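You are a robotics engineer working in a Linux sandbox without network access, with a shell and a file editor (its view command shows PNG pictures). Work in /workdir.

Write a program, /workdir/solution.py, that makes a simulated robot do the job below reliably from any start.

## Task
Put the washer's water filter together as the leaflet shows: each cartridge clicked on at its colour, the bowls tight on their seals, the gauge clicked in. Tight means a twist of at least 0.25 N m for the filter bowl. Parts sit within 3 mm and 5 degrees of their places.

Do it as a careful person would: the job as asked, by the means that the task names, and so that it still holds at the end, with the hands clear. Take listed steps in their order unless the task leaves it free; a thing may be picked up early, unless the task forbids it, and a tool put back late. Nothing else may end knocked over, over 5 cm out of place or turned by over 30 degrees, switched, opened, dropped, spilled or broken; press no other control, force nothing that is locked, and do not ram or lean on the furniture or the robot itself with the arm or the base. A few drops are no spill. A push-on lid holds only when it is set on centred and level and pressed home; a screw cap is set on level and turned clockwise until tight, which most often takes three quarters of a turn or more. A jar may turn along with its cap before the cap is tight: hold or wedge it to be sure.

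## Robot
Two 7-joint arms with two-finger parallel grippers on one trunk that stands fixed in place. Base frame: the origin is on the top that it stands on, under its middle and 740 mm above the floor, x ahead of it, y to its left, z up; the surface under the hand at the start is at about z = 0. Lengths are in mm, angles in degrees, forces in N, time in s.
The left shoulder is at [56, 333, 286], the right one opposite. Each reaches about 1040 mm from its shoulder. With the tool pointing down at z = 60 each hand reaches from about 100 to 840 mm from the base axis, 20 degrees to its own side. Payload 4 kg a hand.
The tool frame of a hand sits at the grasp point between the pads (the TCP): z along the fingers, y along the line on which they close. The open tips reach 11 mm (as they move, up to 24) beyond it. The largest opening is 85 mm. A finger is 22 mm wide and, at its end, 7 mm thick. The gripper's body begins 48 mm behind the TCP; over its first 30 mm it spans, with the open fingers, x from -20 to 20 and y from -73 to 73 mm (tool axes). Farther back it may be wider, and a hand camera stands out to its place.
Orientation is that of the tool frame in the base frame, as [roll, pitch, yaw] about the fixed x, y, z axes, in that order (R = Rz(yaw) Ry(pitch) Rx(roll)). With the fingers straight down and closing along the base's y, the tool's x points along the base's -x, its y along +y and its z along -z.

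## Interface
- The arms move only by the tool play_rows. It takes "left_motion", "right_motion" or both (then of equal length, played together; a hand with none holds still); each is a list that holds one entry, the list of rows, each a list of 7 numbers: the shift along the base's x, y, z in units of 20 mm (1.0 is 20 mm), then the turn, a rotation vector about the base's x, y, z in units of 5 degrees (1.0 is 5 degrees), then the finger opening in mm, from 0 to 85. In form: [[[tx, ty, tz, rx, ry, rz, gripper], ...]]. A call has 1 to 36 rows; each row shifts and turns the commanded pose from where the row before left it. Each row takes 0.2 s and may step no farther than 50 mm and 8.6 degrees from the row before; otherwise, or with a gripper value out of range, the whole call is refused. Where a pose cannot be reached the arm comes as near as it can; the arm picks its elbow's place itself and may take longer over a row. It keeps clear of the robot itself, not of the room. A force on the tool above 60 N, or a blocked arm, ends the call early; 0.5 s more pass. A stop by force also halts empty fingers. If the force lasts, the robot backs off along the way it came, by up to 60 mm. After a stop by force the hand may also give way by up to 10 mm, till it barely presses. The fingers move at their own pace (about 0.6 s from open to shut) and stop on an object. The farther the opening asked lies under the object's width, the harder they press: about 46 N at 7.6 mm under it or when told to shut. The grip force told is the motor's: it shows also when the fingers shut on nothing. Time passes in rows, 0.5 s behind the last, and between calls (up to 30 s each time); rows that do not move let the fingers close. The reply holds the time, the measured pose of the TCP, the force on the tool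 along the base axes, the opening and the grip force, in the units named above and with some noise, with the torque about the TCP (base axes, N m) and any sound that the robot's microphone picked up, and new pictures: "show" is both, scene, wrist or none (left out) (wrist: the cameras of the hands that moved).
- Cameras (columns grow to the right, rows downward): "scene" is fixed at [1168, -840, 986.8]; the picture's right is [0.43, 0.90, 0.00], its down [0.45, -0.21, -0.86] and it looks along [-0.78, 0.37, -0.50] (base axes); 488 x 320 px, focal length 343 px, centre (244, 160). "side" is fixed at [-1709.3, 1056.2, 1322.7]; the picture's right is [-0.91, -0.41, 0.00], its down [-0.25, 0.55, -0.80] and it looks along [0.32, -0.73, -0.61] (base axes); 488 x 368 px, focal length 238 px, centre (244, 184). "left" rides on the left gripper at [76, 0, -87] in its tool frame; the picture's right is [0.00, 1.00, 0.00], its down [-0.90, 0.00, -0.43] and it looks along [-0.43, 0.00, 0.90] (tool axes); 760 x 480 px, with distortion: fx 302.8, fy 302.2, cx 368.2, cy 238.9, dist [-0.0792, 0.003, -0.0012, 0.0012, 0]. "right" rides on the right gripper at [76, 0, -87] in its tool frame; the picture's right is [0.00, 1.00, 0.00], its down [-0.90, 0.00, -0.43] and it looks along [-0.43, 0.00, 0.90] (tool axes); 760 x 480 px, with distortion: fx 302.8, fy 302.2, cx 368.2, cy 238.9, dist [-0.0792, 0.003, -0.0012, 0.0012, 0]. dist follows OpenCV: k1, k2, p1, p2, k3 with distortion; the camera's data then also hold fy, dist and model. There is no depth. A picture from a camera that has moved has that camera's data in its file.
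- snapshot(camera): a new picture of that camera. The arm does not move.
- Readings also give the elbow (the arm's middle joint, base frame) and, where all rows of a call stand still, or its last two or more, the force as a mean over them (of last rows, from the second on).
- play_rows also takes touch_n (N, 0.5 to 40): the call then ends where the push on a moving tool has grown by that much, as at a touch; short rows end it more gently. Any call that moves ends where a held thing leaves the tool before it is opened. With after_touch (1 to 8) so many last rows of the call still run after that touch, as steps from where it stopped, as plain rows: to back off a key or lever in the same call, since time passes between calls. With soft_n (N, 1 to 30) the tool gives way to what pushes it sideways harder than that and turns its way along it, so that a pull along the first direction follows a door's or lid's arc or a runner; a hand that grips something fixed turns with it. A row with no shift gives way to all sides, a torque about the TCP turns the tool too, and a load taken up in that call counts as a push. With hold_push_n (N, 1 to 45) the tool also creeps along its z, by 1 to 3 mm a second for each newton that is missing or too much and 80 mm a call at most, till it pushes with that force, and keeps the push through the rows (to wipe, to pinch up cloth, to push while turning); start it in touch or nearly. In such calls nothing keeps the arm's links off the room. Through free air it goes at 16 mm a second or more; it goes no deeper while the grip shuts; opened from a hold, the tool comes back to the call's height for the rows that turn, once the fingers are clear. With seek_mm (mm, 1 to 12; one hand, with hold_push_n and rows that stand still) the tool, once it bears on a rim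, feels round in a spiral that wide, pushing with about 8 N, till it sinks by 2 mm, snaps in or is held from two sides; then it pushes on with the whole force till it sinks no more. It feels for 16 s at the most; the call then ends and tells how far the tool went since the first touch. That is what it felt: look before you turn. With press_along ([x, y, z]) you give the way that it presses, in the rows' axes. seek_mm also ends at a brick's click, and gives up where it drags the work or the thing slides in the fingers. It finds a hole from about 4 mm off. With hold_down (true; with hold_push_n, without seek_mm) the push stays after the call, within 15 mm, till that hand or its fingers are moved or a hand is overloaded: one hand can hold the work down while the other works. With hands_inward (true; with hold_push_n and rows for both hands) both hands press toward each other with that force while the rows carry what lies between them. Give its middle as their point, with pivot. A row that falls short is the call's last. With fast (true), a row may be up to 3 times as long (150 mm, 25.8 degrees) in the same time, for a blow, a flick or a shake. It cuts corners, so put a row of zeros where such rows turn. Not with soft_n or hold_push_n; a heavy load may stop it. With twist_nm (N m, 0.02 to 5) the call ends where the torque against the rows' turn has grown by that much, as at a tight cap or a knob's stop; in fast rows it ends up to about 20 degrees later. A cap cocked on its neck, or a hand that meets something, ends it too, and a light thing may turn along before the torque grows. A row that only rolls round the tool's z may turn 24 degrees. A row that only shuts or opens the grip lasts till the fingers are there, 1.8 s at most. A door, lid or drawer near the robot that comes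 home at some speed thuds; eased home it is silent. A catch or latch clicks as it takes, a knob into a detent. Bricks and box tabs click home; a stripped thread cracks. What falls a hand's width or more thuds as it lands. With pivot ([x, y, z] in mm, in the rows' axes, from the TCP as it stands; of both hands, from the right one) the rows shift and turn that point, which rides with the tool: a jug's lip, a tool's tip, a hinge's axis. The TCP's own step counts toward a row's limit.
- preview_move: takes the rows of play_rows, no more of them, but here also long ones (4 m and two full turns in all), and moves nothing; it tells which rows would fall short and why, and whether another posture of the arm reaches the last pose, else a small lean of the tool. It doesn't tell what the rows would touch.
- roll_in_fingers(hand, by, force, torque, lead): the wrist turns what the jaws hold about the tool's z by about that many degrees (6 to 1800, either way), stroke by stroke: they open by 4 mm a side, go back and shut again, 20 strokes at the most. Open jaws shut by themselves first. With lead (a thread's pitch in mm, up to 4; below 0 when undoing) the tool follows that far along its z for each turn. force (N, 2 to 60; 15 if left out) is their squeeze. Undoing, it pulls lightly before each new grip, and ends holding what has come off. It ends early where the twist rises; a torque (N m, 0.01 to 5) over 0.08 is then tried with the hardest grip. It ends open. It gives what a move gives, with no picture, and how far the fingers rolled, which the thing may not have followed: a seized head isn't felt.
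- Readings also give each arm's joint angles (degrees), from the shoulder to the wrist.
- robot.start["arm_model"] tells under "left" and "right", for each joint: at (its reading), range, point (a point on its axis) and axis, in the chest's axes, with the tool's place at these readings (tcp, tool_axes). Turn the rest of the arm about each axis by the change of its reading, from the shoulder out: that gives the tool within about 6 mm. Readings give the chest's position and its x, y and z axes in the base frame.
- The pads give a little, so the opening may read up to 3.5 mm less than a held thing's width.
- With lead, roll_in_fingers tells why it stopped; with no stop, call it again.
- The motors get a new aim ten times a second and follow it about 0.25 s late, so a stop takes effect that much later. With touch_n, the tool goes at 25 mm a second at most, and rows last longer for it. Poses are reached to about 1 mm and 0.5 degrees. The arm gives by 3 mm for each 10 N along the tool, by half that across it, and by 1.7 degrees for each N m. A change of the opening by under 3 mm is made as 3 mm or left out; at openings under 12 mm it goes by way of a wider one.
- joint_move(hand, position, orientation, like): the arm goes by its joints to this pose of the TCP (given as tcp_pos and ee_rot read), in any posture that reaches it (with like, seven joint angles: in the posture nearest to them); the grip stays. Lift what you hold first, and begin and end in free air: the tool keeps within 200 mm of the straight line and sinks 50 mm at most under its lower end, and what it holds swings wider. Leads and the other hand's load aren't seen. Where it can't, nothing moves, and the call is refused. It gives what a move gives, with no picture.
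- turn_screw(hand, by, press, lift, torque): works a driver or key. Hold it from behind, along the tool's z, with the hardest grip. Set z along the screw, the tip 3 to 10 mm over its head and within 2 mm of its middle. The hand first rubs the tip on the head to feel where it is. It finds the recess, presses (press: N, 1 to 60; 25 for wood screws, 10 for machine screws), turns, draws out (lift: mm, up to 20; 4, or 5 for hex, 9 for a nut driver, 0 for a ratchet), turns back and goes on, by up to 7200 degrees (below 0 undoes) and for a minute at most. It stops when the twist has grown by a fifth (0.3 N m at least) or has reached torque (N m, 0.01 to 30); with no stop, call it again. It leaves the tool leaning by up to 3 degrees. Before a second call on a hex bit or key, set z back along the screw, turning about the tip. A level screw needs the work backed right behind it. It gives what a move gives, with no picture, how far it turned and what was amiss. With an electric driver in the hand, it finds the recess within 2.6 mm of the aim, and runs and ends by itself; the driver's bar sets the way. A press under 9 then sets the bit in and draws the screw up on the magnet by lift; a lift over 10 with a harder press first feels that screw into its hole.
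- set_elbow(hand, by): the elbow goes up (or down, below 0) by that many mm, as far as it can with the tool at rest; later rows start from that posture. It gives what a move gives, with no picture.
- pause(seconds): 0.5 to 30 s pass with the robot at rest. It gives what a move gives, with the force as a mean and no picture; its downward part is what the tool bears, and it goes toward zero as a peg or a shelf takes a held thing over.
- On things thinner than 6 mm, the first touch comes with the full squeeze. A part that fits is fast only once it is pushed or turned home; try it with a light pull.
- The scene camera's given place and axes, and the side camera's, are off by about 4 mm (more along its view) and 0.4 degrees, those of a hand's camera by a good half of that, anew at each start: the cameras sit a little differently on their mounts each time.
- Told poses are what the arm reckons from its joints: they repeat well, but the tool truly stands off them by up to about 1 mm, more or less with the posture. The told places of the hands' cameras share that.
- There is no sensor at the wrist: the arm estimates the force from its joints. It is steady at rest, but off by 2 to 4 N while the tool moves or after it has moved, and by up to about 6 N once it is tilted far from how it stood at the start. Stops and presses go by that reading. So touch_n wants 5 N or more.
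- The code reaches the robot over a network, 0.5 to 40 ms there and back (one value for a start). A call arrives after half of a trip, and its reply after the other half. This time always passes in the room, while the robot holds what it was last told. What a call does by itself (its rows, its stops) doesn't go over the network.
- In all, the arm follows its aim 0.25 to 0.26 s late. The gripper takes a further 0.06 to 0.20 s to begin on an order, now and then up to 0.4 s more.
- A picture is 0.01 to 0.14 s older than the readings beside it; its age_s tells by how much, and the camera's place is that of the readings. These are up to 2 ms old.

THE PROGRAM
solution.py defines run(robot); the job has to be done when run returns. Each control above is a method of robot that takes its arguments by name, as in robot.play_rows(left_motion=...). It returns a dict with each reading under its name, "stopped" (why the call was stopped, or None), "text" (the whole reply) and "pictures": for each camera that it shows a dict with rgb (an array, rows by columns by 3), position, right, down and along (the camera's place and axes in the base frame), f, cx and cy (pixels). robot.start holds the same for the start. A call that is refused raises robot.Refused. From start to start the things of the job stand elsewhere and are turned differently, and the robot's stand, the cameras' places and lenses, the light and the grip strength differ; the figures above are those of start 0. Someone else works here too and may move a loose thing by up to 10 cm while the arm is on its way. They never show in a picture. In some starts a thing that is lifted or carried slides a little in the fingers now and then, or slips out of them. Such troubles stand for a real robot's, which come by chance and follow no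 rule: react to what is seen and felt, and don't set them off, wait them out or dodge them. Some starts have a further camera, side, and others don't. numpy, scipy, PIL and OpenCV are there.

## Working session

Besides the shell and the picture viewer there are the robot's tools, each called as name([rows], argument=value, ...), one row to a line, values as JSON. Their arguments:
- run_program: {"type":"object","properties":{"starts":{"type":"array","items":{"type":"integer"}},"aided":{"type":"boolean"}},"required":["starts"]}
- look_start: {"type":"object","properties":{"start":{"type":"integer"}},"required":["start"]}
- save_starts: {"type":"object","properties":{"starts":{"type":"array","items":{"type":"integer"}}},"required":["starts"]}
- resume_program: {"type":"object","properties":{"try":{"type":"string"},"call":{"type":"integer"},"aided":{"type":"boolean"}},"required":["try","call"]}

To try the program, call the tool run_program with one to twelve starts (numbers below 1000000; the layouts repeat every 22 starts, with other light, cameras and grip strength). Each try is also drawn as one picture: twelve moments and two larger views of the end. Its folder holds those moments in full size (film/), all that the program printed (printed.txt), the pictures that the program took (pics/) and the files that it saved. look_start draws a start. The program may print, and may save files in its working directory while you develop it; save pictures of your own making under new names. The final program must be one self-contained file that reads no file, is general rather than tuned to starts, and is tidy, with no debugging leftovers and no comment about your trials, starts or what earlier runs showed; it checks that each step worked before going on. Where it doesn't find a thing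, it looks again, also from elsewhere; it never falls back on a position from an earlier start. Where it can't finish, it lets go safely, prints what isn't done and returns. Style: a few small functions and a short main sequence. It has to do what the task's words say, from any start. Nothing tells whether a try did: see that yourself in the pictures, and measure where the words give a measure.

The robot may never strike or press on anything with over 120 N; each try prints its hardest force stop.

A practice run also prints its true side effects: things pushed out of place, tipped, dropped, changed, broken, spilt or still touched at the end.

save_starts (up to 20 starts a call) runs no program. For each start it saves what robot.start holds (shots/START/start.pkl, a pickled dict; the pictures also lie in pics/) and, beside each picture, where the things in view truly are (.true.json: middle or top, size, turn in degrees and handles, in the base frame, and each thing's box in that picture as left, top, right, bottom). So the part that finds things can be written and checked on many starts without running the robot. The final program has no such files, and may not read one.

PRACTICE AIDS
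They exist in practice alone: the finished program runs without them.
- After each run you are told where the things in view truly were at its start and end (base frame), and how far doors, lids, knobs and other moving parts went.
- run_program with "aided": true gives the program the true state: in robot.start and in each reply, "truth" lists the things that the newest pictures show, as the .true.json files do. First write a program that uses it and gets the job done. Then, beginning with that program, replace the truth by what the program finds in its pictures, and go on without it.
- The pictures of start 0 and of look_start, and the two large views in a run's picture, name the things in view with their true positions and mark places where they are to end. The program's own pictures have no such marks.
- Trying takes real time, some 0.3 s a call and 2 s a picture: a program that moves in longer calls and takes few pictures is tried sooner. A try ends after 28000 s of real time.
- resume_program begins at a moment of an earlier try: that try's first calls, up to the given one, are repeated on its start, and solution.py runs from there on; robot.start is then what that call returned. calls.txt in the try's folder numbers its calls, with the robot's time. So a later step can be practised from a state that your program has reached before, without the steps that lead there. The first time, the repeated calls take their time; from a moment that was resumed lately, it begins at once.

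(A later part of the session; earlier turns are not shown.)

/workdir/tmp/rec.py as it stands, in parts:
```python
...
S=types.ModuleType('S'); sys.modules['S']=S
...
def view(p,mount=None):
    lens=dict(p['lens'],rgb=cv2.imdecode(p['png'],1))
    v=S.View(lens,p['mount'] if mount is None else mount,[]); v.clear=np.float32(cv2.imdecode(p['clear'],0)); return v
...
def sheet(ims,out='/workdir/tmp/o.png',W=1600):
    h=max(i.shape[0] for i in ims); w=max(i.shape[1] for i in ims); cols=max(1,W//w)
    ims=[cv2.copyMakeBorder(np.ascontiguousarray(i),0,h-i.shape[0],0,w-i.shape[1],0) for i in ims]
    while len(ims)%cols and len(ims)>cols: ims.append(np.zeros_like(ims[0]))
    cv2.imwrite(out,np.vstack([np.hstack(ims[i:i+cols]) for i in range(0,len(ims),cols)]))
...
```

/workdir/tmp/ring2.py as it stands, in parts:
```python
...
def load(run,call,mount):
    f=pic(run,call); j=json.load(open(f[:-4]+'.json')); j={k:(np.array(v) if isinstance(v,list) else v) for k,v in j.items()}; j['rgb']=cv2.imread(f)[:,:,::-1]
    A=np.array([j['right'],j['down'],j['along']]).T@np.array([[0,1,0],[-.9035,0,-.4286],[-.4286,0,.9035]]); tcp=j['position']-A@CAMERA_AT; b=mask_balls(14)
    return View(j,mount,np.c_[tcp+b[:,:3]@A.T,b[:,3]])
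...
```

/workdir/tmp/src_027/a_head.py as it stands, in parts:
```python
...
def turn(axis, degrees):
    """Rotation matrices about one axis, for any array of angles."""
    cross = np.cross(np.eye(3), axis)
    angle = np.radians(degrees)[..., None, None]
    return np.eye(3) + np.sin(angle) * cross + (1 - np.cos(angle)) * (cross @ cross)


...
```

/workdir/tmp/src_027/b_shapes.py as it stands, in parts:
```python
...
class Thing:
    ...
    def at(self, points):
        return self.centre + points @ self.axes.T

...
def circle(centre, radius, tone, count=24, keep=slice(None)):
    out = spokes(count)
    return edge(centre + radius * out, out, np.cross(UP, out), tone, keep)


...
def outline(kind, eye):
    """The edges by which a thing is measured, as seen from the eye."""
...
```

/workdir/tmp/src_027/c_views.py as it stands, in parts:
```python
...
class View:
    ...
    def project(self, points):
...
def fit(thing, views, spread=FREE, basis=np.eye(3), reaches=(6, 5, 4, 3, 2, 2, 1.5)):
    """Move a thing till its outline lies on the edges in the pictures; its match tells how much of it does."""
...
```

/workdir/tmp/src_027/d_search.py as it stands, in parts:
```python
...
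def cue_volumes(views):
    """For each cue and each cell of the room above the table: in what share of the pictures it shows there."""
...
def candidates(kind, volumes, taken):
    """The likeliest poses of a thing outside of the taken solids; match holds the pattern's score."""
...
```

run_program(starts=[11,12,13,14,15])

```text
start 11: the program ran to its end; ended at 1528 s after 711 calls; force stops 0; side effects: none; picture: runs/027_start11/film.png
truly, at the start (base frame, mm): filter head middle [224.0, -140.0, 30.0], turned 18.0 degrees; seal ring middle [247.0, 228.0, 19.0], turned -91.0 degrees; seal ring middle [245.0, 156.0, 19.0], turned -91.0 degrees; seal ring middle [244.0, 84.0, 19.0], turned -91.0 degrees; sediment cartridge middle [361.0, 146.0, 24.0], turned -44.0 degrees; filter bowl middle [327.0, -363.0, 35.0], turned 170.0 degrees; carbon cartridge middle [354.0, 197.0, 24.0], turned -53.0 degrees; filter bowl middle [250.0, -442.0, 35.0], turned 176.0 degrees; resin cartridge middle [376.0, 87.0, 24.0], turned -2.0 degrees; filter bowl middle [134.0, -452.0, 32.0], turned -136.0 degrees; pressure gauge middle [179.0, -389.0, 25.0], turned 152.0 degrees; filter leaflet middle [571.0, -78.0, 133.0], turned -87.0 degrees; seal board middle [290.0, 155.0, 9.0], turned -91.0 degrees
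truly, at the end (base frame, mm): filter head middle [225.0, -138.0, 30.0], turned 18.0 degrees; seal ring middle [297.0, -83.0, 38.0], turned 55.0 degrees; seal ring middle [216.0, -110.0, 38.0], turned -1.0 degrees; seal ring middle [135.0, -137.0, 38.0], turned 161.0 degrees; sediment cartridge middle [135.0, -136.0, 75.0], turned 57.0 degrees; filter bowl middle [135.0, -136.0, 85.0], turned -36.0 degrees; carbon cartridge middle [216.0, -110.0, 75.0], turned 19.0 degrees; filter bowl middle [216.0, -110.0, 85.0], turned 21.0 degrees; resin cartridge middle [297.0, -84.0, 75.0], turned -36.0 degrees; filter bowl middle [297.0, -84.0, 85.0], turned 83.0 degrees; pressure gauge middle [198.0, -194.0, 30.0], turned 31.0 degrees; bowl board middle [253.0, -424.0, 11.0], turned -105.0 degrees; iron middle [140.0, 670.0, 215.0], turned 70.0 degrees; cartridge board middle [80.0, -515.0, -186.0], turned -90.0 degrees; seal board middle [290.0, 155.0, 9.0], turned -91.0 degrees; scrap tray middle [260.0, -515.0, -172.0], turned -90.0 degrees
truly, parts that move: iron heat dial turns from 0 (shut) to 270 (open) degrees: 0 at the start, 0 to 0 on the way, 0 at the end
-137.2   30. ] tilt0.0 moved [-0.5  0.  -0. ]
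  #692 rows[-0.2, -0.1, 0.0]r0o0 l t1494 p[199.8, -198.5, 168.0] F[0.5, -2.2, -2.1] Tz0.01 w37.9/48.7  
  #693 rows[-0.4, 0.1, -80.6]r0o0 touc7 l t1498 p[199.8, -198.0, 88.0] F[1.0, -0.4, 0.1] Tz0.12 w37.9/48.8  
  #694 snap left
   > held gauge m0.84 at[ 198.6 -193.1   60.1] tilt0.2 in tool [ 2.4  0.  28.2] [-0.26, -0.0, -0.97]
   > measure_head head m0.94 at[ 224.1 -137.1   30. ] tilt0.0 moved [-0.6  0.1 -0. ]
  #695 rows[-0.9, -0.3, 0.0]r0o0 l t1498 p[199.1, -199.0, 88.5] F[1.4, -1.1, -1.0] Tz0.19 w37.9/49.0  
  #696 rows[-0.2, 0.7, -0.5]r0o0 l t1499 p[198.8, -198.6, 88.3] F[0.8, -2.6, -0.4] Tz0.06 w37.9/48.6  
  #697 rows[0.1, 0.3, -15.9]r0o0 touc7 l t1500 p[198.9, -197.7, 71.5] F[0.9, -1.4, 0.0] Tz0.15 w37.9/48.2  
  #698 rows[0.0, 0.0, 0.0]r0o0 hold8 l t1503 p[200.0, -197.9, 57.8] F[2.3, -1.7, 6.0] Tz-0.01 w37.9/49.3  
  #699 rows[0.0, 0.0, 0.0]r0o48 l t1505 p[199.9, -197.9, 58.1] F[0.6, -1.8, 0.9] Tz0.03 w48.5/0.0  
  #700 rows[-0.0, -0.0, 110.1]r0o48 l t1506 p[198.6, -197.9, 165.1] F[0.4, -1.2, -2.2] Tz0.0 w48.5/0.0  
== press_home t1506 gauge
== feel_top t1506 gauge
  #701 rows[0.0, 0.0, 0.0]r0o0 l t1508 p[198.6, -198.0, 164.8] F[0.5, -1.9, -1.7] Tz0.03 w0.0/39.0  
  #702 jm l t1510 p[197.0, -193.5, 180.5] F[1.1, -0.8, -1.1] Tz-0.08 w0.0/39.6 q[49, 48, -53, 76, 38, 74, -28] dq2 
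  #703 snap left
   > measure_head head m0.89 at[ 224.8 -137.    30. ] tilt0.0 moved [0.7 0.1 0. ]
  #704 rows[1.2, 0.2, -70.4]r0o0 touc12 l t1513 p[198.6, -192.9, 109.5] F[1.4, -0.5, 1.0] Tz0.01 w0.0/39.9  
  #705 rows[-0.4, -0.4, -45.4]r0o0 touc7 l t1516 p[199.2, -193.6, 70.8] F[0.3, -1.6, 0.7] Tz0.12 w0.0/39.5   the force on the tool changed by as much as was asked; the 
  #706 rows[0.0, 0.0, 0.0]r0o0 hold45 l t1518 p[198.5, -193.3, 69.6] F[-1.8, 13.8, 44.2] Tz0.13 w0.0/39.1   heard: snap
  #707 rows[0.0, 0.0, 110.9]r0o0 l t1520 p[198.6, -192.9, 156.2] F[1.1, -0.3, -0.5] Tz0.05 w0.0/39.0  
  #708 rows[-0.1, -0.4, 24.3]r0o0 l t1520 p[198.5, -193.5, 180.5] F[0.3, -0.3, -1.4] Tz0.04 w0.0/39.0  
== withdraw t1520
== clear_hands t1520
  #709 jm l t1523 p[417.5, -18.6, 190.1] F[0.4, -2.9, -0.4] Tz-0.01 w0.0/39.6 q[13, 47, -60, 82, 39, 76, -25] dq2 
  #710 jm l t1525 p[509.9, 228.2, 206.2] F[1.1, -1.6, 0.3] Tz0.09 w0.0/39.3 q[-25, 46, -70, 88, 42, 78, -23] dq3 
  #711 jm l t1528 p[466.5, 477.2, 229.6] F[0.4, -2.6, 0.9] Tz0.05 w0.0/39.9 q[-64, 47, -83, 94, 47, 82, -24] dq3 
== clear_hands t1528
The filter is assembled.
END t 1527.5

start 12: the program ran to its end; ended at 1370 s after 600 calls; force stops 0; side effects: none; picture: runs/027_start12/film.png
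truly, at the start (base frame, mm): filter head middle [267.0, -143.0, 30.0], turned -88.0 degrees; seal ring middle [240.0, 217.0, 19.0], turned -90.0 degrees; seal ring middle [240.0, 145.0, 19.0], turned -90.0 degrees; seal ring middle [240.0, 73.0, 19.0], turned -90.0 degrees; sediment cartridge middle [416.0, 8.0, 16.0], turned -71.0 degrees; filter bowl middle [360.0, -360.0, 35.0], turned 73.0 degrees; carbon cartridge middle [499.0, 241.0, 16.0], turned 31.0 degrees; filter bowl middle [396.0, -527.0, 27.0], turned -68.0 degrees; resin cartridge middle [426.0, -33.0, 16.0], turned 122.0 degrees; filter bowl middle [263.0, -465.0, 35.0], turned -26.0 degrees; pressure gauge middle [267.0, -383.0, 25.0], turned -173.0 degrees; filter leaflet middle [568.0, -110.0, 133.0], turned -87.0 degrees; seal board middle [285.0, 145.0, 9.0], turned -90.0 degrees; bowl board middle [285.0, -415.0, 11.0], turned -90.0 degrees
truly, at the end (base frame, mm): filter head middle [258.0, -138.0, 30.0], turned -85.0 degrees; seal ring middle [296.0, -221.0, 38.0], turned -23.0 degrees; seal ring middle [288.0, -135.0, 38.0], turned -59.0 degrees; seal ring middle [282.0, -51.0, 38.0], turned -36.0 degrees; sediment cartridge middle [281.0, -51.0, 75.0], turned 92.0 degrees; filter bowl middle [288.0, -136.0, 85.0], turned -64.0 degrees; carbon cartridge middle [288.0, -136.0, 75.0], turned 168.0 degrees; filter bowl middle [295.0, -220.0, 85.0], turned -1.0 degrees; resin cartridge middle [295.0, -220.0, 75.0], turned -126.0 degrees; filter bowl middle [281.0, -51.0, 85.0], turned 76.0 degrees; pressure gauge middle [210.0, -100.0, 30.0], turned -100.0 degrees; blue shorts middle [539.0, -499.0, 33.0], its own corners (two of the hem, then the upper outer ends) [[493.0, -489.0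, 1.0], [502.0, -619.0, 1.0], [607.0, -618.0, 6.0], [632.0, -469.0, 2.0]], the middle of its top edge [559.0, -575.0, 1.0], 18% lying open; bowl board middle [285.0, -415.0, 11.0], turned -90.0 degrees; seal board middle [284.0, 146.0, 9.0], turned -90.0 degrees; iron middle [140.0, 670.0, 215.0], turned 70.0 degrees
truly, parts that move: iron heat dial turns from 0 (shut) to 270 (open) degrees: 0 at the start, 0 to 0 on the way, 0 at the end
uge m0.80 at[ 209.1 -100.3  139.7] tilt0.1 in tool [-2.2  0.  27.1] [0.26, 0.0, -0.97]
   > measure_head head m0.94 at[ 258.2 -138.8   30. ] tilt0.0 moved [-0.2  0.2 -0. ]
  #582 rows[0.1, 0.1, 0.0]r0o0 l t1328 p[204.6, -100.6, 166.5] F[-0.1, 1.9, 0.5] Tz-0.06 w37.7/42.8  
  #583 rows[-0.2, 0.3, -80.3]r0o0 touc7 l t1332 p[204.7, -100.7, 87.4] F[-0.8, 1.5, 0.3] Tz-0.02 w37.7/42.4  
  #584 snap left
   > held gauge m0.80 at[ 209.5 -100.6   60.7] tilt0.1 in tool [-2.2  0.  27.1] [0.26, 0.0, -0.97]
   > measure_head head m0.95 at[ 258.2 -138.8   30. ] tilt0.0 moved [-0.1 -0.1  0. ]
  #585 rows[-0.3, 0.4, 0.0]r0o0 l t1333 p[204.7, -100.4, 87.2] F[-0.8, 1.6, 0.2] Tz-0.02 w37.7/43.4  
  #586 rows[-0.3, 0.1, -16.0]r0o0 touc7 l t1334 p[204.3, -99.5, 71.2] F[0.5, 1.6, 3.5] Tz0.0 w37.7/42.4  
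  #587 rows[0.0, 0.0, 0.0]r0o0 hold8 l t1337 p[204.4, -99.9, 60.9] F[0.4, 1.1, 2.5] Tz-0.03 w37.7/42.9  
  #588 rows[0.0, 0.0, 0.0]r0o48 l t1338 p[204.4, -99.9, 60.8] F[0.3, 1.1, 2.8] Tz-0.03 w48.1/0.0  
  #589 rows[0.0, 0.0, 105.6]r0o48 l t1340 p[204.0, -99.9, 165.8] F[-0.8, 1.6, 2.6] Tz-0.05 w48.1/0.1  
== press_home t1340 gauge
== feel_top t1340 gauge
  #590 rows[0.0, 0.0, 0.0]r0o0 l t1341 p[204.0, -99.9, 166.0] F[-0.6, 1.3, 2.5] Tz-0.03 w0.0/34.4  
  #591 jm l t1352 p[209.1, -100.1, 179.7] F[0.9, 1.8, 1.9] Tz-0.04 w0.0/34.6 q[72, 27, 1, 96, -1, 57, 110] dq1 
  #592 snap left
   > measure_head head m0.94 at[ 258.5 -138.2   30. ] tilt0.0 moved [ 0.4  0.6 -0. ]
  #593 rows[0.4, 0.3, -69.6]r0o0 touc12 l t1356 p[210.1, -100.1, 110.7] F[-0.1, 1.0, 3.8] Tz-0.04 w0.0/35.1  
  #594 rows[-0.6, 0.3, -46.6]r0o0 touc7 l t1358 p[208.7, -100.4, 71.3] F[-1.0, 0.8, 4.2] Tz0.05 w0.0/33.1   the force on the tool changed by as much as was asked; the 
  #595 rows[0.0, 0.0, 0.0]r0o0 hold45 l t1360 p[208.5, -100.3, 70.0] F[-4.8, 14.7, 45.4] Tz0.07 w0.0/32.6   heard: snap
  #596 rows[0.0, 0.0, 109.7]r0o0 l t1362 p[208.7, -100.1, 158.9] F[-0.2, 0.8, 0.7] Tz0.0 w0.0/35.1  
  #597 rows[-0.2, -0.2, 20.8]r0o0 l t1363 p[208.4, -99.8, 179.4] F[-1.0, 2.1, 0.5] Tz-0.03 w0.0/34.3  
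== withdraw t1363
== clear_hands t1363
  #598 jm l t1365 p[202.4, -1.4, 145.7] F[0.8, 0.4, 1.1] Tz-0.06 w0.0/34.4 q[74, 30, 14, 102, -9, 66, 90] dq0 
  #599 jm l t1367 p[393.8, 163.7, 144.5] F[-2.2, 0.5, 1.7] Tz-0.1 w0.0/34.7 q[54, 38, 47, 99, -27, 74, 72] dq4 
  #600 jm l t1370 p[493.9, 404.7, 210.4] F[-0.2, 1.1, 2.9] Tz-0.16 w0.0/34.4 q[37, 46, 85, 98, -47, 81, 55] dq3 
== clear_hands t1370
The filter is assembled.
END t 1369.6

start 13: the program ran to its end; ended at 1526 s after 514 calls; force stops 0; side effects: none; picture: runs/027_start13/film.png
truly, at the start (base frame, mm): filter head middle [229.0, -18.0, 30.0], turned -35.0 degrees; seal ring middle [235.0, 314.0, 19.0], turned -84.0 degrees; seal ring middle [242.0, 242.0, 19.0], turned -84.0 degrees; seal ring middle [250.0, 170.0, 19.0], turned -84.0 degrees; sediment cartridge middle [467.0, 189.0, 16.0], turned -38.0 degrees; filter bowl middle [394.0, -200.0, 27.0], turned 21.0 degrees; carbon cartridge middle [296.0, 310.0, 24.0], turned 153.0 degrees; filter bowl middle [354.0, -394.0, 35.0], turned -129.0 degrees; resin cartridge middle [300.0, 178.0, 24.0], turned 158.0 degrees; filter bowl middle [262.0, -386.0, 35.0], turned -2.0 degrees; pressure gauge middle [210.0, -244.0, 25.0], turned -128.0 degrees; filter leaflet middle [542.0, -71.0, 133.0], turned -91.0 degrees; seal board middle [287.0, 247.0, 9.0], turned -84.0 degrees
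truly, at the end (base frame, mm): filter head middle [229.0, -18.0, 30.0], turned -35.0 degrees; seal ring middle [317.0, -43.0, 38.0], turned 32.0 degrees; seal ring middle [247.0, 6.0, 38.0], turned 39.0 degrees; seal ring middle [177.0, 56.0, 38.0], turned -135.0 degrees; sediment cartridge middle [467.0, 189.0, 16.0], turned -38.0 degrees; filter bowl middle [394.0, -200.0, 27.0], turned 21.0 degrees; carbon cartridge middle [246.0, 6.0, 75.0], turned -126.0 degrees; filter bowl middle [354.0, -394.0, 35.0], turned -129.0 degrees; resin cartridge middle [316.0, -43.0, 75.0], turned -118.0 degrees; filter bowl middle [262.0, -386.0, 35.0], turned -2.0 degrees; pressure gauge middle [210.0, -244.0, 25.0], turned -128.0 degrees; blue shorts middle [539.0, -399.0, 33.0], its own corners (two of the hem, then the upper outer ends) [[493.0, -389.0, 1.0], [502.0, -519.0, 1.0], [607.0, -517.0, 6.0], [632.0, -369.0, 2.0]], the middle of its top edge [559.0, -475.0, 1.0], 18% lying open; bowl board middle [288.0, -320.0, 11.0], turned -92.0 degrees; seal board middle [287.0, 247.0, 9.0], turned -84.0 degrees; iron heat dial middle [145.0, 784.0, 218.0], turned to 0.0 degrees (shut 0.0, open 270.0); iron middle [140.0, 770.0, 215.0], turned 70.0 degrees
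truly, parts that move: iron heat dial turns from 0 (shut) to 270 (open) degrees: 0 at the start, 0 to 0 on the way, 0 at the end
.1/0.0 q[102, 14, 57, 102, -12, 71, 120] dq6 
  #490 snap left
  #491 jm l t1434 p[365.7, 11.5, 250.4] F[0.0, -2.4, -0.5] Tz0.16 w85.1/0.1 q[90, 34, 72, 93, -34, 78, -9] dq1 
  #492 snap left
  #493 jm l t1437 p[349.4, 236.7, 249.7] F[1.3, -2.6, -1.3] Tz0.31 w85.1/0.1 q[86, 40, 110, 116, -37, 82, 16] dq1 
  #494 snap left
  #495 jm l t1441 p[369.5, 385.9, 249.9] F[1.5, -3.1, -2.1] Tz0.24 w85.1/0.1 q[57, 38, 107, 114, -37, 81, 85] dq3 
  #496 snap left
  #497 jm l t1451 p[412.0, 491.4, 209.1] F[0.9, -2.3, 0.5] Tz0.28 w85.1/0.1 q[27, 58, 106, 108, -55, 94, -94] dq2 
  #498 jm r t1460 p[304.8, -526.7, 249.9] F[0.0, 1.4, 1.4] Tz-0.13 w85.1/0.1 q[-34, 5, 6, 113, -1, 62, -137] dq5 
  #499 snap right
  #500 jm r t1465 p[331.9, -443.8, 242.5] F[-1.2, 0.8, 2.0] Tz-0.11 w85.1/0.0 q[-46, 7, -25, 113, 3, 64, -41] dq3 
  #501 jm r t1471 p[338.9, -361.0, 250.7] F[-0.2, 1.6, 0.6] Tz-0.08 w85.1/0.1 q[-63, 10, -64, 113, 9, 67, 52] dq2 
  #502 jm r t1476 p[328.9, -285.4, 279.7] F[-0.8, 0.8, 1.2] Tz-0.11 w85.1/0.1 q[-76, 16, -99, 113, 16, 70, 142] dq4 
  #503 snap right
  #504 jm r t1478 p[346.4, -196.0, 290.5] F[-1.1, 0.6, 0.3] Tz-0.01 w85.1/0.1 q[-44, 24, -92, 106, 24, 75, 121] dq0 
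  #505 jm r t1480 p[330.0, -85.5, 280.0] F[-0.2, 0.1, 1.0] Tz-0.13 w85.1/0.1 q[-13, 31, -83, 100, 31, 78, 101] dq0 
  #506 snap right
  #507 jm r t1489 p[388.3, -155.1, 280.0] F[-0.7, 0.3, 2.4] Tz-0.2 w85.1/0.1 q[-18, 21, -62, 98, 19, 73, -56] dq2 
  #508 snap right
  #509 jm r t1491 p[397.3, -263.5, 281.8] F[-0.9, 1.4, 0.5] Tz-0.12 w85.1/0.1 q[-46, 20, -74, 103, 20, 72, -42] dq2 
  #510 jm r t1493 p[374.5, -359.5, 279.8] F[-0.3, 0.0, 0.7] Tz-0.21 w85.1/0.1 q[-69, 15, -77, 107, 16, 70, -22] dq2 
  #511 snap right
  #512 jm r t1495 p[402.8, -444.9, 280.0] F[-1.1, 2.3, 1.4] Tz-0.08 w85.1/0.1 q[-65, 18, -60, 100, 16, 72, 1] dq3 
  #513 snap right
== survey 42s [-632.  564.] [-0.1  1.  -0. ] 
   > head m0.83 at[229.6 -18.4  30. ] tilt0.0 
   > leaflet m0.74 at[544.1  40.4 133. ] tilt0.0 
   > leaflet m0.87 at[542.2 -71.1 133. ] tilt0.0 
   > bowl m0.85 at[ 262.6 -385.9   34.5] tilt90.0 
   > bowl m0.82 at[ 353.8 -394.4   34.7] tilt90.0 
   > bowl m0.83 at[ 393.7 -200.1   26.1] tilt90.0 
   > gauge m0.81 at[ 209.6 -244.4   23.8] tilt0.0
Setback: the sediment was not found
== withdraw t1495
== clear_hands t1495
== clear_hands t1495
  #514 jm r t1526 p[391.6, -472.1, 293.2] F[-0.5, 0.8, 1.3] Tz-0.04 w85.1/0.0 q[-70, 17, -60, 98, 15, 74, 7] dq1 
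Not done: sediment, bowl, bowl, bowl, gauge
END t 1525.8

start 14: the program ran to its end; ended at 1817 s after 792 calls; force stops 0; side effects: none; picture: runs/027_start14/film.png
truly, at the start (base frame, mm): filter head middle [231.0, 30.0, 30.0], turned -23.0 degrees; seal ring middle [235.0, 385.0, 19.0], turned -91.0 degrees; seal ring middle [235.0, 313.0, 19.0], turned -91.0 degrees; seal ring middle [234.0, 241.0, 19.0], turned -91.0 degrees; sediment cartridge middle [325.0, 312.0, 47.0], turned -91.0 degrees; filter bowl middle [301.0, -197.0, 35.0], turned 153.0 degrees; carbon cartridge middle [306.0, 354.0, 24.0], turned -50.0 degrees; filter bowl middle [361.0, -337.0, 53.0], turned -68.0 degrees; resin cartridge middle [440.0, 355.0, 16.0], turned -125.0 degrees; filter bowl middle [278.0, -371.0, 53.0], turned -68.0 degrees; pressure gauge middle [256.0, -299.0, 25.0], turned 49.0 degrees; filter leaflet middle [543.0, 16.0, 133.0], turned -90.0 degrees; seal board middle [280.0, 313.0, 9.0], turned -91.0 degrees
truly, at the end (base frame, mm): filter head middle [231.0, 26.0, 30.0], turned -24.0 degrees; seal ring middle [321.0, 19.0, 38.0], turned -154.0 degrees; seal ring middle [243.0, 53.0, 38.0], turned -71.0 degrees; seal ring middle [166.0, 88.0, 38.0], turned -2.0 degrees; sediment cartridge middle [165.0, 88.0, 75.0], turned -16.0 degrees; filter bowl middle [243.0, 54.0, 85.0], turned -31.0 degrees; carbon cartridge middle [243.0, 54.0, 76.0], turned -59.0 degrees; filter bowl middle [165.0, 88.0, 85.0], turned -90.0 degrees; resin cartridge middle [321.0, 19.0, 75.0], turned -131.0 degrees; filter bowl middle [321.0, 19.0, 85.0], turned -89.0 degrees; pressure gauge middle [174.0, 2.0, 30.0], turned -102.0 degrees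; seal board middle [280.0, 313.0, 9.0], turned -91.0 degrees; bowl board middle [301.0, -308.0, 11.0], turned -68.0 degrees; iron middle [140.0, 820.0, 215.0], turned 70.0 degrees
truly, parts that move: iron heat dial turns from 0 (shut) to 270 (open) degrees: 0 at the start, 0 to 0 on the way, 0 at the end
o0 l t1783 p[171.5, -1.0, 166.8] F[-0.5, -0.5, 1.8] Tz-0.03 w37.9/47.5  
  #774 rows[-0.3, -0.4, 0.6]r0o0 l t1784 p[171.7, -2.0, 168.6] F[0.4, -0.8, 1.0] Tz-0.01 w37.9/47.5  
  #775 rows[-0.5, 0.6, -82.1]r0o0 touc7 l t1788 p[171.3, -1.3, 86.6] F[0.9, -1.3, 2.5] Tz0.12 w37.9/47.7  
  #776 snap left
   > held gauge m0.91 at[173.9   3.4  59.6] tilt0.3 in tool [ 1.8 -0.  27.4] [-0.26, -0.0, -0.97]
   > measure_head head m0.98 at[230.4  28.5  30. ] tilt0.0 moved [-0.7  0.7 -0. ]
  #777 rows[-0.9, 0.8, 0.0]r0o0 l t1789 p[170.3, -1.0, 86.3] F[1.0, -1.0, 2.2] Tz0.06 w37.9/47.3  
  #778 rows[0.1, 0.5, -14.8]r0o0 touc7 l t1790 p[169.8, -0.2, 71.6] F[-0.4, -0.2, 1.4] Tz0.05 w37.9/47.5  
  #779 rows[0.0, 0.0, 0.0]r0o0 hold8 l t1792 p[171.0, -0.7, 65.4] F[1.4, -2.3, 7.2] Tz0.12 w37.9/47.9  
  #780 rows[0.0, 0.0, 0.0]r0o0 hold20 seek5 l t1795 p[171.6, -1.8, 55.7] F[-1.4, -2.2, 2.0] Tz0.05 w37.9/47.1   it sank and bears again, or is held from two sides; the com the left tool went since the first touch: [0.7, -1.0, -9.8] heard: snap
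  #781 rows[0.0, 0.0, 0.0]r0o48 l t1796 p[171.6, -1.7, 55.6] F[-1.7, -2.0, 1.2] Tz0.04 w48.5/0.1  
  #782 rows[-0.0, 0.0, 111.8]r0o48 l t1798 p[172.2, -2.1, 168.9] F[-1.1, 0.2, -1.2] Tz-0.17 w48.5/0.1  
== press_home t1798 gauge
== feel_top t1798 gauge
  #783 rows[0.0, 0.0, 0.0]r0o0 l t1799 p[171.5, -1.2, 167.5] F[-1.2, -0.1, 0.3] Tz-0.11 w0.0/38.5  
  #784 jm l t1801 p[173.0, 4.2, 179.9] F[0.1, -0.4, -2.0] Tz-0.07 w0.0/38.3 q[20, 60, -101, 114, 58, 87, -16] dq3 
  #785 snap left
   > measure_head head m0.94 at[231.   27.6  30. ] tilt0.0 moved [ 0.7 -0.9  0. ]
  #786 rows[0.7, -1.0, -69.8]r0o0 touc12 l t1804 p[172.9, 3.1, 110.3] F[0.0, 0.2, 0.2] Tz0.05 w0.0/38.4  
  #787 rows[0.8, 0.1, -46.2]r0o0 touc7 l t1807 p[174.7, 3.3, 70.0] F[0.0, 0.0, 1.7] Tz0.15 w0.0/38.3   the force on the tool changed by as much as was asked; the 
  #788 rows[0.0, 0.0, 0.0]r0o0 hold45 l t1809 p[174.6, 3.3, 69.8] F[0.0, 9.2, 44.4] Tz0.21 w0.0/37.2  
  #789 rows[0.0, 0.0, 110.1]r0o0 l t1810 p[174.6, 3.1, 163.2] F[0.8, 0.1, -1.0] Tz-0.04 w0.0/38.6  
  #790 rows[0.0, 0.2, 16.7]r0o0 l t1811 p[174.2, 3.4, 179.9] F[0.8, -1.1, -0.5] Tz-0.19 w0.0/38.8  
== withdraw t1811
== clear_hands t1811
  #791 jm l t1814 p[436.4, 183.2, 200.7] F[0.1, -1.8, 1.5] Tz-0.08 w0.0/38.6 q[-25, 53, -89, 101, 52, 84, -13] dq2 
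  #792 jm l t1817 p[467.6, 555.7, 230.2] F[1.8, 0.5, 0.0] Tz-0.04 w0.0/38.8 q[-69, 50, -82, 87, 50, 85, -13] dq1 
== clear_hands t1817
The filter is assembled.
END t 1816.7

start 15: the program ran to its end; ended at 1451 s after 660 calls; force stops 0; side effects: none; picture: runs/027_start15/film.png
truly, at the start (base frame, mm): filter head middle [223.0, -31.0, 30.0], turned -56.0 degrees; seal ring middle [251.0, 332.0, 19.0], turned -88.0 degrees; seal ring middle [254.0, 260.0, 19.0], turned -88.0 degrees; seal ring middle [257.0, 189.0, 19.0], turned -88.0 degrees; sediment cartridge middle [370.0, 259.0, 24.0], turned -174.0 degrees; filter bowl middle [320.0, -300.0, 35.0], turned 174.0 degrees; carbon cartridge middle [392.0, 347.0, 23.0], turned -54.0 degrees; filter bowl middle [280.0, -396.0, 35.0], turned -49.0 degrees; resin cartridge middle [453.0, 86.0, 16.0], turned 149.0 degrees; filter bowl middle [172.0, -393.0, 32.0], turned -122.0 degrees; pressure gauge middle [196.0, -255.0, 17.0], turned 56.0 degrees; filter leaflet middle [583.0, -41.0, 133.0], turned -90.0 degrees; seal board middle [299.0, 262.0, 9.0], turned -88.0 degrees; bowl board middle [291.0, -323.0, 11.0], turned -96.0 degrees
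truly, at the end (base frame, mm): filter head middle [224.0, -31.0, 30.0], turned -56.0 degrees; seal ring middle [296.0, -85.0, 38.0], turned 11.0 degrees; seal ring middle [249.0, -14.0, 38.0], turned -3.0 degrees; seal ring middle [202.0, 56.0, 38.0], turned -34.0 degrees; sediment cartridge middle [201.0, 56.0, 75.0], turned -148.0 degrees; filter bowl middle [201.0, 56.0, 85.0], turned -10.0 degrees; carbon cartridge middle [249.0, -15.0, 75.0], turned -4.0 degrees; filter bowl middle [249.0, -15.0, 85.0], turned -54.0 degrees; resin cartridge middle [296.0, -85.0, 75.0], turned -135.0 degrees; filter bowl middle [296.0, -85.0, 85.0], turned -40.0 degrees; pressure gauge middle [163.0, -21.0, 30.0], turned -107.0 degrees; bowl board middle [291.0, -323.0, 11.0], turned -96.0 degrees; blue shorts middle [539.0, -399.0, 33.0], its own corners (two of the hem, then the upper outer ends) [[493.0, -389.0, 1.0], [502.0, -519.0, 1.0], [607.0, -518.0, 6.0], [632.0, -369.0, 2.0]], the middle of its top edge [559.0, -475.0, 1.0], 18% lying open; iron middle [140.0, 770.0, 215.0], turned 70.0 degrees; seal board middle [299.0, 262.0, 9.0], turned -88.0 degrees
truly, parts that move: iron heat dial turns from 0 (shut) to 270 (open) degrees: 0 at the start, 0 to 0 on the way, 0 at the end
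 held gauge m0.79 at[163.1 -21.6 140.1] tilt0.1 in tool [ 3.1  0.  26.8] [-0.26, -0.0, -0.97]
   > measure_head head m0.97 at[224.5 -29.9  30. ] tilt0.0 moved [ 0.5  1.2 -0. ]
  #642 rows[-0.0, 1.7, 0.0]r0o0 l t1420 p[159.7, -22.4, 167.1] F[1.4, -0.8, -0.6] Tz0.05 w38.0/40.0  
  #643 rows[0.6, -0.2, -80.9]r0o0 touc7 l t1424 p[159.3, -22.5, 85.4] F[1.5, -1.0, 0.9] Tz0.02 w38.0/39.5  
  #644 snap left
   > held gauge m0.79 at[162.1 -19.7  58.7] tilt0.0 in tool [ 3.1  0.  26.8] [-0.26, -0.0, -0.97]
   > measure_head head m0.98 at[224.7 -29.   30. ] tilt0.0 moved [ 0.2  0.9 -0. ]
  #645 rows[1.2, 0.9, 0.0]r0o0 l t1425 p[160.8, -21.8, 85.4] F[0.9, -0.7, -0.3] Tz-0.03 w38.0/39.6  
  #646 rows[-0.3, 0.2, -14.2]r0o0 touc7 l t1426 p[160.1, -20.9, 71.7] F[1.4, 0.0, 0.9] Tz0.08 w38.0/40.2  
  #647 rows[0.0, 0.0, 0.0]r0o0 hold8 l t1429 p[160.6, -22.0, 57.0] F[1.9, -3.8, 1.7] Tz0.26 w38.0/39.8  
  #648 rows[0.0, 0.0, 0.0]r0o48 l t1430 p[160.6, -21.4, 56.9] F[2.1, 0.0, 1.5] Tz0.2 w48.5/0.0  
  #649 rows[-0.0, 0.0, 109.9]r0o48 l t1431 p[160.8, -20.9, 167.3] F[1.7, -0.5, -1.8] Tz0.05 w48.5/0.0  
== press_home t1431 gauge
== feel_top t1431 gauge
  #650 rows[0.0, 0.0, 0.0]r0o0 l t1433 p[160.2, -21.2, 167.1] F[2.0, -0.6, -1.4] Tz0.07 w0.0/32.0  
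  #651 jm l t1434 p[163.1, -18.6, 179.8] F[1.4, -0.3, -1.2] Tz-0.04 w0.0/31.4 q[24, 61, -100, 111, 60, 88, 12] dq3 
  #652 snap left
   > measure_head head m0.99 at[224.  -30.2  30. ] tilt0.0 moved [-0.7 -1.3 -0. ]
  #653 rows[-0.5, -1.5, -69.7]r0o0 touc12 l t1438 p[162.6, -20.2, 110.4] F[1.8, 0.0, 1.9] Tz0.07 w0.0/31.4  
  #654 rows[-0.0, 0.1, -46.3]r0o0 touc7 l t1440 p[162.0, -21.0, 71.5] F[1.2, -0.1, 1.7] Tz-0.01 w0.0/30.1   the force on the tool changed by as much as was asked; the 
  #655 rows[0.0, 0.0, 0.0]r0o0 hold45 l t1442 p[161.8, -20.9, 70.0] F[-0.3, 7.1, 44.6] Tz0.0 w0.0/29.9   heard: snap
  #656 rows[0.0, 0.0, 109.8]r0o0 l t1444 p[163.0, -20.0, 162.0] F[1.3, -0.1, -1.4] Tz-0.04 w0.0/31.2  
  #657 rows[-1.2, -0.9, 17.8]r0o0 l t1445 p[161.5, -21.7, 179.9] F[1.5, 0.6, -2.1] Tz0.0 w0.0/31.7  
== withdraw t1445
== clear_hands t1445
  #658 jm l t1447 p[364.8, 75.4, 193.5] F[0.9, -1.4, -0.5] Tz0.03 w0.0/31.9 q[-7, 57, -94, 103, 56, 86, 4] dq0 
  #659 jm l t1449 p[488.6, 288.7, 209.2] F[1.0, -1.6, -0.2] Tz-0.06 w0.0/31.7 q[-38, 53, -86, 95, 52, 85, -4] dq1 
  #660 jm l t1451 p[467.1, 555.5, 230.1] F[2.1, -0.4, -1.4] Tz0.12 w0.0/31.4 q[-69, 48, -79, 87, 48, 84, -12] dq3 
== clear_hands t1451
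The filter is assembled.
END t 1451.1
```

```bash
cd /workdir; python3 tmp/sum.py 027 | cut -c1-150 | uniq | head -120; grep -E "> leaflet|> sediment" runs/027_start13/printed.txt | head -20
```

```text
## 027_start11

  t116 ring l c8 o16 t0 
  t182 ring r c4 o16 t0 
  t238 ring r c6 o16 t0 
  Setback: the resin is not where it was 
  t384 ring r c6 o16 t0 
  t473 resin r c20 o46 t25 seekS[0.2,0.3,-14.6] 
  t539 sediment r c12 o46 t35 seek[1.1,2.5,-8.6] snap 
  t616 carbon r c7 o46 t35 
  Setback: the carbon is not where it was 
  t738 carbon l c9 o46 t35 seekS[0.7,-0.2,-15.3] 
  t821 bowl l c8 o68 t45 (m0.21) tw0.35 tw0.28 tw0.63 
  t1019 bowl l c9 o68 t47 tw0.67 
  t1190 bowl r c9 o68 t42 put_down 
  t1249 bowl l c8 o68 t34 (m0.33) tw0.61 
  t1456 gauge l c10 o52 t15 snap 
  The filter is assembled. 
  END t 1527.5
## 027_start12

  t116 ring r c4 o16 t0 
  Setback: the ring slipped out of the fingers nudge_ring 
  t373 ring r c5 o16 t0 
  t432 ring r c4 o16 t0 look_at_ends 
  t499 carbon l c7 o46 t25 seekS[0.5,2.3,-15.4] 
  t567 resin l c80 o39 t40 put_down 
  t606 sediment l c8 o46 t10 (m0.42) seekS[-0.4,3.6,-24.0] HEAD+3@feel_top 
  t689 resin r c14 o46 t25 seekS[0.9,-0.5,-15.0] 
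  t769 bowl l c7 o68 t38 seek?[-7.1,7.8,-0.1] HEAD+8@screw_tight tw0.19 tw0.72 
  t944 bowl r c11 o68 t45 seek?[-4.4,-1.0,-0.2] HEAD+5@screw_tight tw0.68 
  t1121 bowl r c7 o68 t10 (m0.00) seek[0.1,0.0,-0.1] tw0.36 tw0.36 tw0.43 
  t1300 gauge l c4 o52 t15 snap 
  The filter is assembled. 
  END t 1369.6
## 027_start13

  t103 ring r c4 o16 t0 
  t179 ring r c2 o16 t0 
  t213 ring r c4 o16 t0 
  t252 carbon r c9 o46 t45 
  Setback: the carbon slipped out of the fingers 
  t410 resin l c11 o46 t45 REF seek[-1.8,-1.5,-9.7] snap 
  t506 carbon l c18 o46 t60 seek[-1.4,-1.4,-11.3] snap 
  Setback: the sediment was not found 
  Not done: sediment, bowl, bowl, bowl, gauge 
  END t 1525.8
## 027_start14

  t99 ring r c5 o16 t0 
  t178 ring r c3 o16 t0 thud 
  Setback: the ring slipped out of the fingers 
  t305 ring r c7 o16 t7 
  Setback: the fingers missed the ring 
  t497 ring r c6 o16 t0 
  t577 ring l c13 o16 t15 look_at_ends 
  t630 sediment r c5 o46 t15 seek[0.5,-0.9,-8.8] snap 
  t699 carbon r c15 o46 t60 seekS[0.3,0.1,-11.9] 
  t768 resin l c7 o46 t10 
  Setback: the fingers missed the resin 
  t892 resin l c7 o46 t25 seek[0.6,2.0,-9.1] snap 
  t1004 bowl r c5 o68 t15 tw0.34 tw0.33 
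  Setback: the bowl did not come tight on its seal tw0.38 tw0.32 tw1.05 
  t1434 bowl r c11 o68 t52 seek?[2.7,-7.0,-0.2] tw0.44 
  t1602 bowl r c7 o68 t30 seek[-0.6,0.6,-3.4] tw0.42 
  t1750 gauge l c7 o52 t15 seekS[0.7,-1.0,-9.8] 
  The filter is assembled. 
  END t 1816.7
## 027_start15

  t103 ring r c4 o16 t0 
  t175 ring r c3 o16 t0 
  t207 ring r c5 o16 t0 thud 
  Setback: the ring slipped out of the fingers 
  t331 ring r c6 o16 t13 look_at_ends 
  t421 carbon r c9 o46 t29 seek[3.3,-0.9,-16.4] snap 
  t499 sediment l c12 o46 t35 
  Setback: something is in the way to the sediment 
  t634 sediment l c28 o46 t45 seek[1.0,1.8,-15.2] HEAD+3@feel_top snap 
  t733 resin r c33 o39 t10 (m0.45) seek[-0.5,-1.2,-9.5] snap 
  t804 bowl r c11 o68 t38 (m0.16) tw0.61 
  t955 bowl r c12 o68 t38 (m0.08) tw0.59 
  t1149 bowl r c11 o68 t43 put_down 
  t1200 bowl r c6 o68 t24 (m0.54) seek[1.1,-2.4,-1.5] tw0.34 tw0.61 
  t1382 gauge l c6 o52 t15 snap 
  The filter is assembled. 
  END t 1451.1
   > leaflet m0.74 at[544.1  40.4 133. ] tilt0.0 
   > leaflet m0.74 at[544.1  40.4 133. ] tilt0.0 
   > leaflet m0.74 at[544.1  40.4 133. ] tilt0.0 
   > leaflet m0.74 at[544.1  40.4 133. ] tilt0.0 
   > leaflet m0.87 at[542.2 -71.1 133. ] tilt0.0 
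   > leaflet m0.74 at[544.1  40.4 133. ] tilt0.0 
   > leaflet m0.87 at[542.2 -71.1 133. ] tilt0.0 
   > leaflet m0.74 at[544.1  40.4 133. ] tilt0.0 
   > leaflet m0.87 at[542.2 -71.1 133. ] tilt0.0 
   > leaflet m0.74 at[544.1  40.4 133. ] tilt0.0 
   > leaflet m0.87 at[542.2 -71.1 133. ] tilt0.0 
   > leaflet m0.74 at[544.1  40.4 133. ] tilt0.0 
   > leaflet m0.87 at[542.2 -71.1 133. ] tilt0.0 
   > leaflet m0.74 at[544.1  40.4 133. ] tilt0.0 
   > leaflet m0.87 at[542.2 -71.1 133. ] tilt0.0 
```

```bash
cd /workdir && cat tmp/leaf.py; ls runs/027_start13/rec_*survey*; cat > tmp/w3.py <<'E'
from rec import *
r=pickle.load(open(sys.argv[1],'rb')); ms={}
views=[view(p,ms.setdefault(p['side'],p['mount'])) for p in r['views']]
vol=S.cue_volumes(views)
sp=np.array((8,40,1e-3,1e-3,1e-3,3))
cs=S.candidates('leaflet',vol,[S.TABLE_END]); fs=[]
for c in cs:
    f=S.fit(c,views,sp); fs.append(f); print(c.centre,round(c.match,2),'->',f.centre,round(f.match,2))
true=S.fit(S.Thing('leaflet',np.array([442.5,-69,0]),S.turn(S.UP,-1.)),views,sp); false=S.fit(S.Thing('leaflet',np.array([444.5,40,0]),S.turn(S.UP,0.)),views,sp)
print(true.centre,true.match,false.centre,false.match)
ims=[]
for v in views[1:9]:
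    im=np.ascontiguousarray(v.lens['rgb'][...,::-1])
    for t,c in ((true,(0,255,0)),(false,(255,0,255))):
        for q in v.project(t.at(S.outline('leaflet',S.UP)[:,:3])): cv2.circle(im,tuple(np.int32(q).tolist()),2,c,-1)
    ims.append(cv2.resize(im[::-1,::-1],None,fx=.66,fy=.66,interpolation=cv2.INTER_AREA))
sheet(ims)
E
cd tmp; timeout 300 python3 w3.py $(ls ../runs/027_start13/rec_*survey* | head -1)
```

```text
import sys; sys.path.insert(0,'tmp')
from rec import *
from S import *
for f in sys.argv[1:]:
    r=pickle.load(open(f,'rb')); M={}
    V=[view(p,M.setdefault(p['side'],p['mount'])) for p in r['views']]
    vol=cue_volumes(V); sp=(8, 40, 1e-3, 1e-3, 1e-3, 3)
    L=sorted([refine(fit(g,V,sp),V,sp,5) for g in candidates('leaflet',vol,())],key=lambda t:-t.match)[:4]; L=search('leaflet',V,vol,spread=sp)+L
    print(f[5:],[(t.at(np.array([99.5,0,0])).round().tolist()[:2],round(float(np.degrees(np.arctan2(t.axes[1,0],t.axes[0,0])))),round(t.match,2)) for t in L],table_sides(vol))
runs/027_start13/rec_0170_survey.pkl
runs/027_start13/rec_0282_survey.pkl
runs/027_start13/rec_0317_survey.pkl
runs/027_start13/rec_0357_survey.pkl
runs/027_start13/rec_0389_survey.pkl
runs/027_start13/rec_0430_survey.pkl
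runs/027_start13/rec_0477_survey.pkl
runs/027_start13/rec_0513_survey.pkl
[ 440. -284.    0.] 0.54 -> [ 439.3 -281.6   -0. ] 0.64
[444.  24.   0.] 0.5 -> [444.3  25.8  -0. ] 0.75
[228. 160.   0.] 0.47 -> [229.5 159.6   0. ] 0.3
[ 440. -252.    0.] 0.47 -> [ 439.5 -250.3    0. ] 0.6
[212. 200.   0.] 0.47 -> [211.1 198.7  -0. ] 0.28
[204. 176.   0.] 0.44 -> [205.7 176.7  -0. ] 0.28
[442.5 -70.8  -0. ] 0.8788046358296143 [444.6  42.7  -0. ] 0.7727296835608429
```

View /workdir/tmp/o.png

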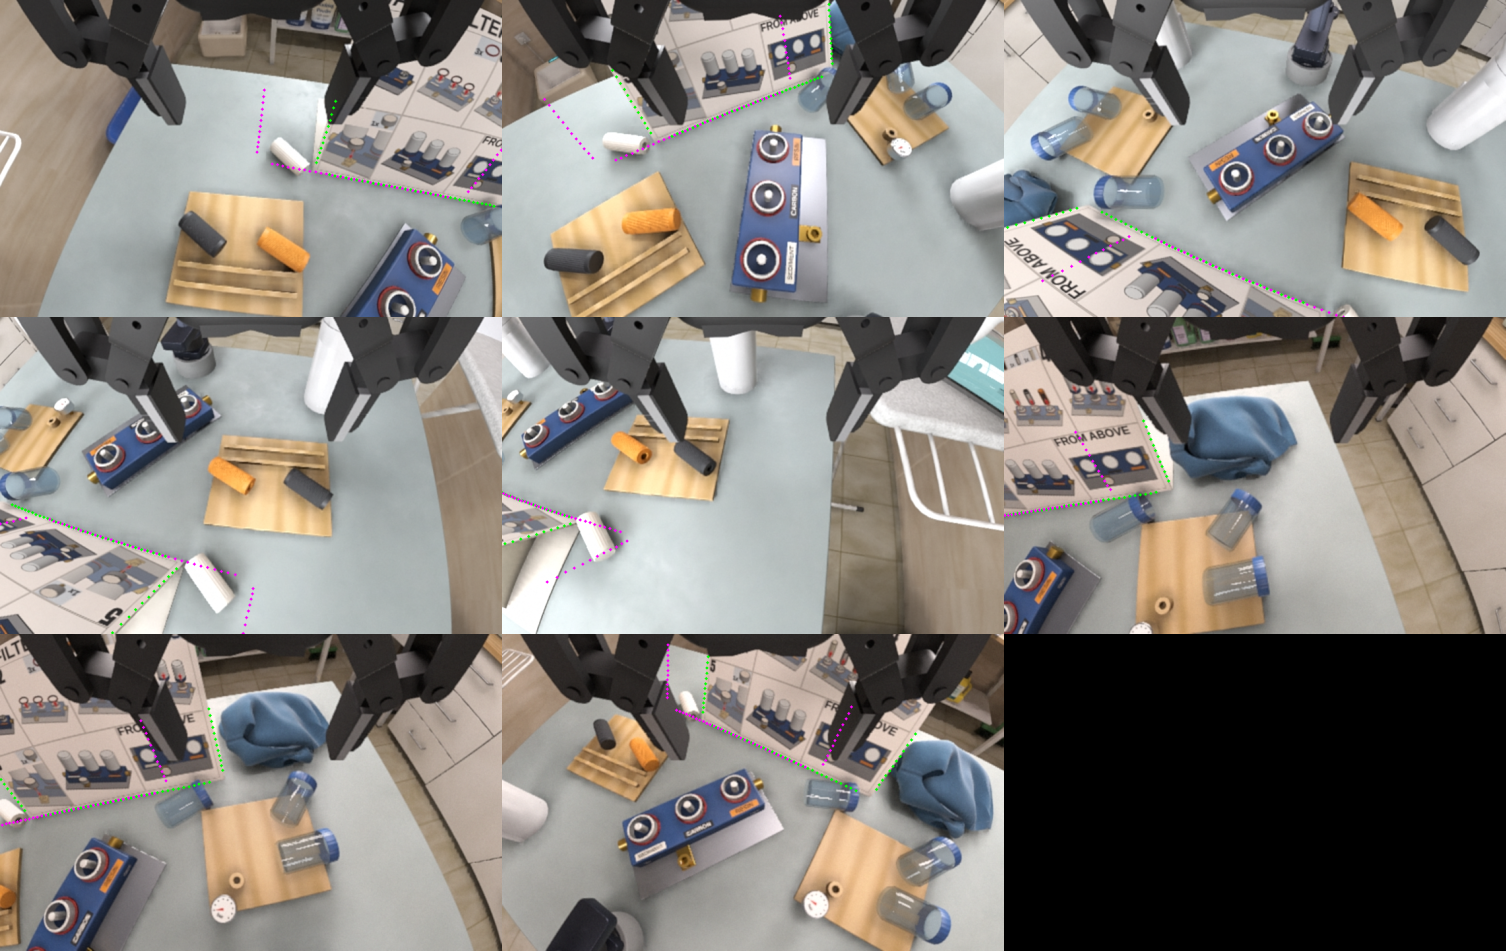

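```bash
cd /workdir && sed -n 1,30p tmp/t7.py; ls runs/*/survey.pkl; cat tmp/lay.py; ls runs/02[1347]*/rec_*survey.pkl | wc -l
```

```text
import sys; sys.path.insert(0,'tmp')
from data import *
G=globals(); source(G,*'abcde')
NAME={'ring':'seal ring','bowl':'filter bowl','gauge':'pressure gauge','head':'filter head','leaflet':'filter leaflet'}
ims=[]; out={}
for f in [FS[int(a)] for a in sys.argv[1]]:
    V,M,T=survey(f,G); t0=time.time()
    def err(g):
        c=g.at(np.array({'leaflet':[99.5,0,133],'head':[0,-29.5,30]}.get(g.kind,[0,0,0.])))
        return f"{g.kind[:4]} {g.match:.2f}*{min(norm(c-t['centre']) for t in T if t['name']==NAME.get(g.kind,g.kind+' cartridge')):.0f}"
    vol=cue_volumes(V); h=calibrate(search('head',V,vol,spread=FLAT)[0],V,M); vol=cue_volumes(V)
    l=search('leaflet',V,vol,spread=(8,40,1e-3,1e-3,1e-3,3))[0]; r,e=table_sides(vol)
    taken=[l.box((100,0,0),(98,210,270)),h.box((0,-8,0),(138,41,50)),Box(np.array([0,e+500,0.]),np.eye(3),(2000,500,500)),Box(np.array([0,r-500,0.]),np.eye(3),(2000,500,500))]+MAST+[Cylinder(np.array([56,y,0.]),UP,50,300) for y in(333,-333)]
    c=laundry(vol,taken); taken+=c
    P=[p for k,n in (('ring',3),('sediment',1),('carbon',1),('resin',1),('bowl',3),('gauge',1)) for p in search(k,V,vol,n,taken)]
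    print(f[5:-11],' '.join(map(err,[h,l]+P)),r,e,[(x.centre[:2].tolist(),int(x.radius)) for x in c],''.join(k[0] for k in label_order(h,V)),round(time.time()-t0))
    sh=[]
    for p in P[3:6]:
        a,b=hole_shade(p,V),hole_shade(p.reversed(),V); sh.append(f"{p.kind[:4]} {p.axis[2]:.1f} "+'/'.join('-' if x is None else f'{x:.2f}' for x in(a,b)))
    print('      ',sh); out[f]=(h,l,P,r,e,c)
pickle.dump({f:([(t.kind,t.centre,t.axes) for t in [o[0],o[1]]+o[2]],o[3],o[4],[(x.centre,x.radius) for x in o[5]]) for f,o in out.items()},open('tmp/found.pkl','wb'))
runs/011_start3/survey.pkl
runs/012_start1/survey.pkl
runs/012_start2/survey.pkl
runs/012_start5/survey.pkl
runs/012_start9/survey.pkl
runs/013_start10/survey.pkl
runs/013_start22/survey.pkl
runs/013_start26/survey.pkl
runs/013_start30/survey.pkl
runs/013_start6/survey.pkl
import json,glob,numpy as np
def layout(i):
    T=[]
    for f in sorted(glob.glob(f'shots/{i}/pics/*.true.json')):
        d=json.load(open(f)); d=d if isinstance(d,list) else d.get('things',d)
        for t in d:
            if not any(t['name']==u['name'] and np.linalg.norm(np.subtract(t['centre'],u['centre']))<15 for u in T): T.append(t)
    return T
if __name__=='__main__':
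    for i in range(11):
        T=layout(i); s=''
        for n in ('filter head','filter leaflet','seal board','bowl board','pressure gauge','blue shorts'):
            for t in T:
                if t['name']==n: s+=f" {n.split()[0][:4]}{n.split()[1][:1]} {int(t['centre'][0])},{int(t['centre'][1])}@{int(t.get('yaw',0))}"
        print(i,s, sum('cartridge' in t['name'] for t in T), sum('filter bowl'==t['name'] for t in T))
63
```

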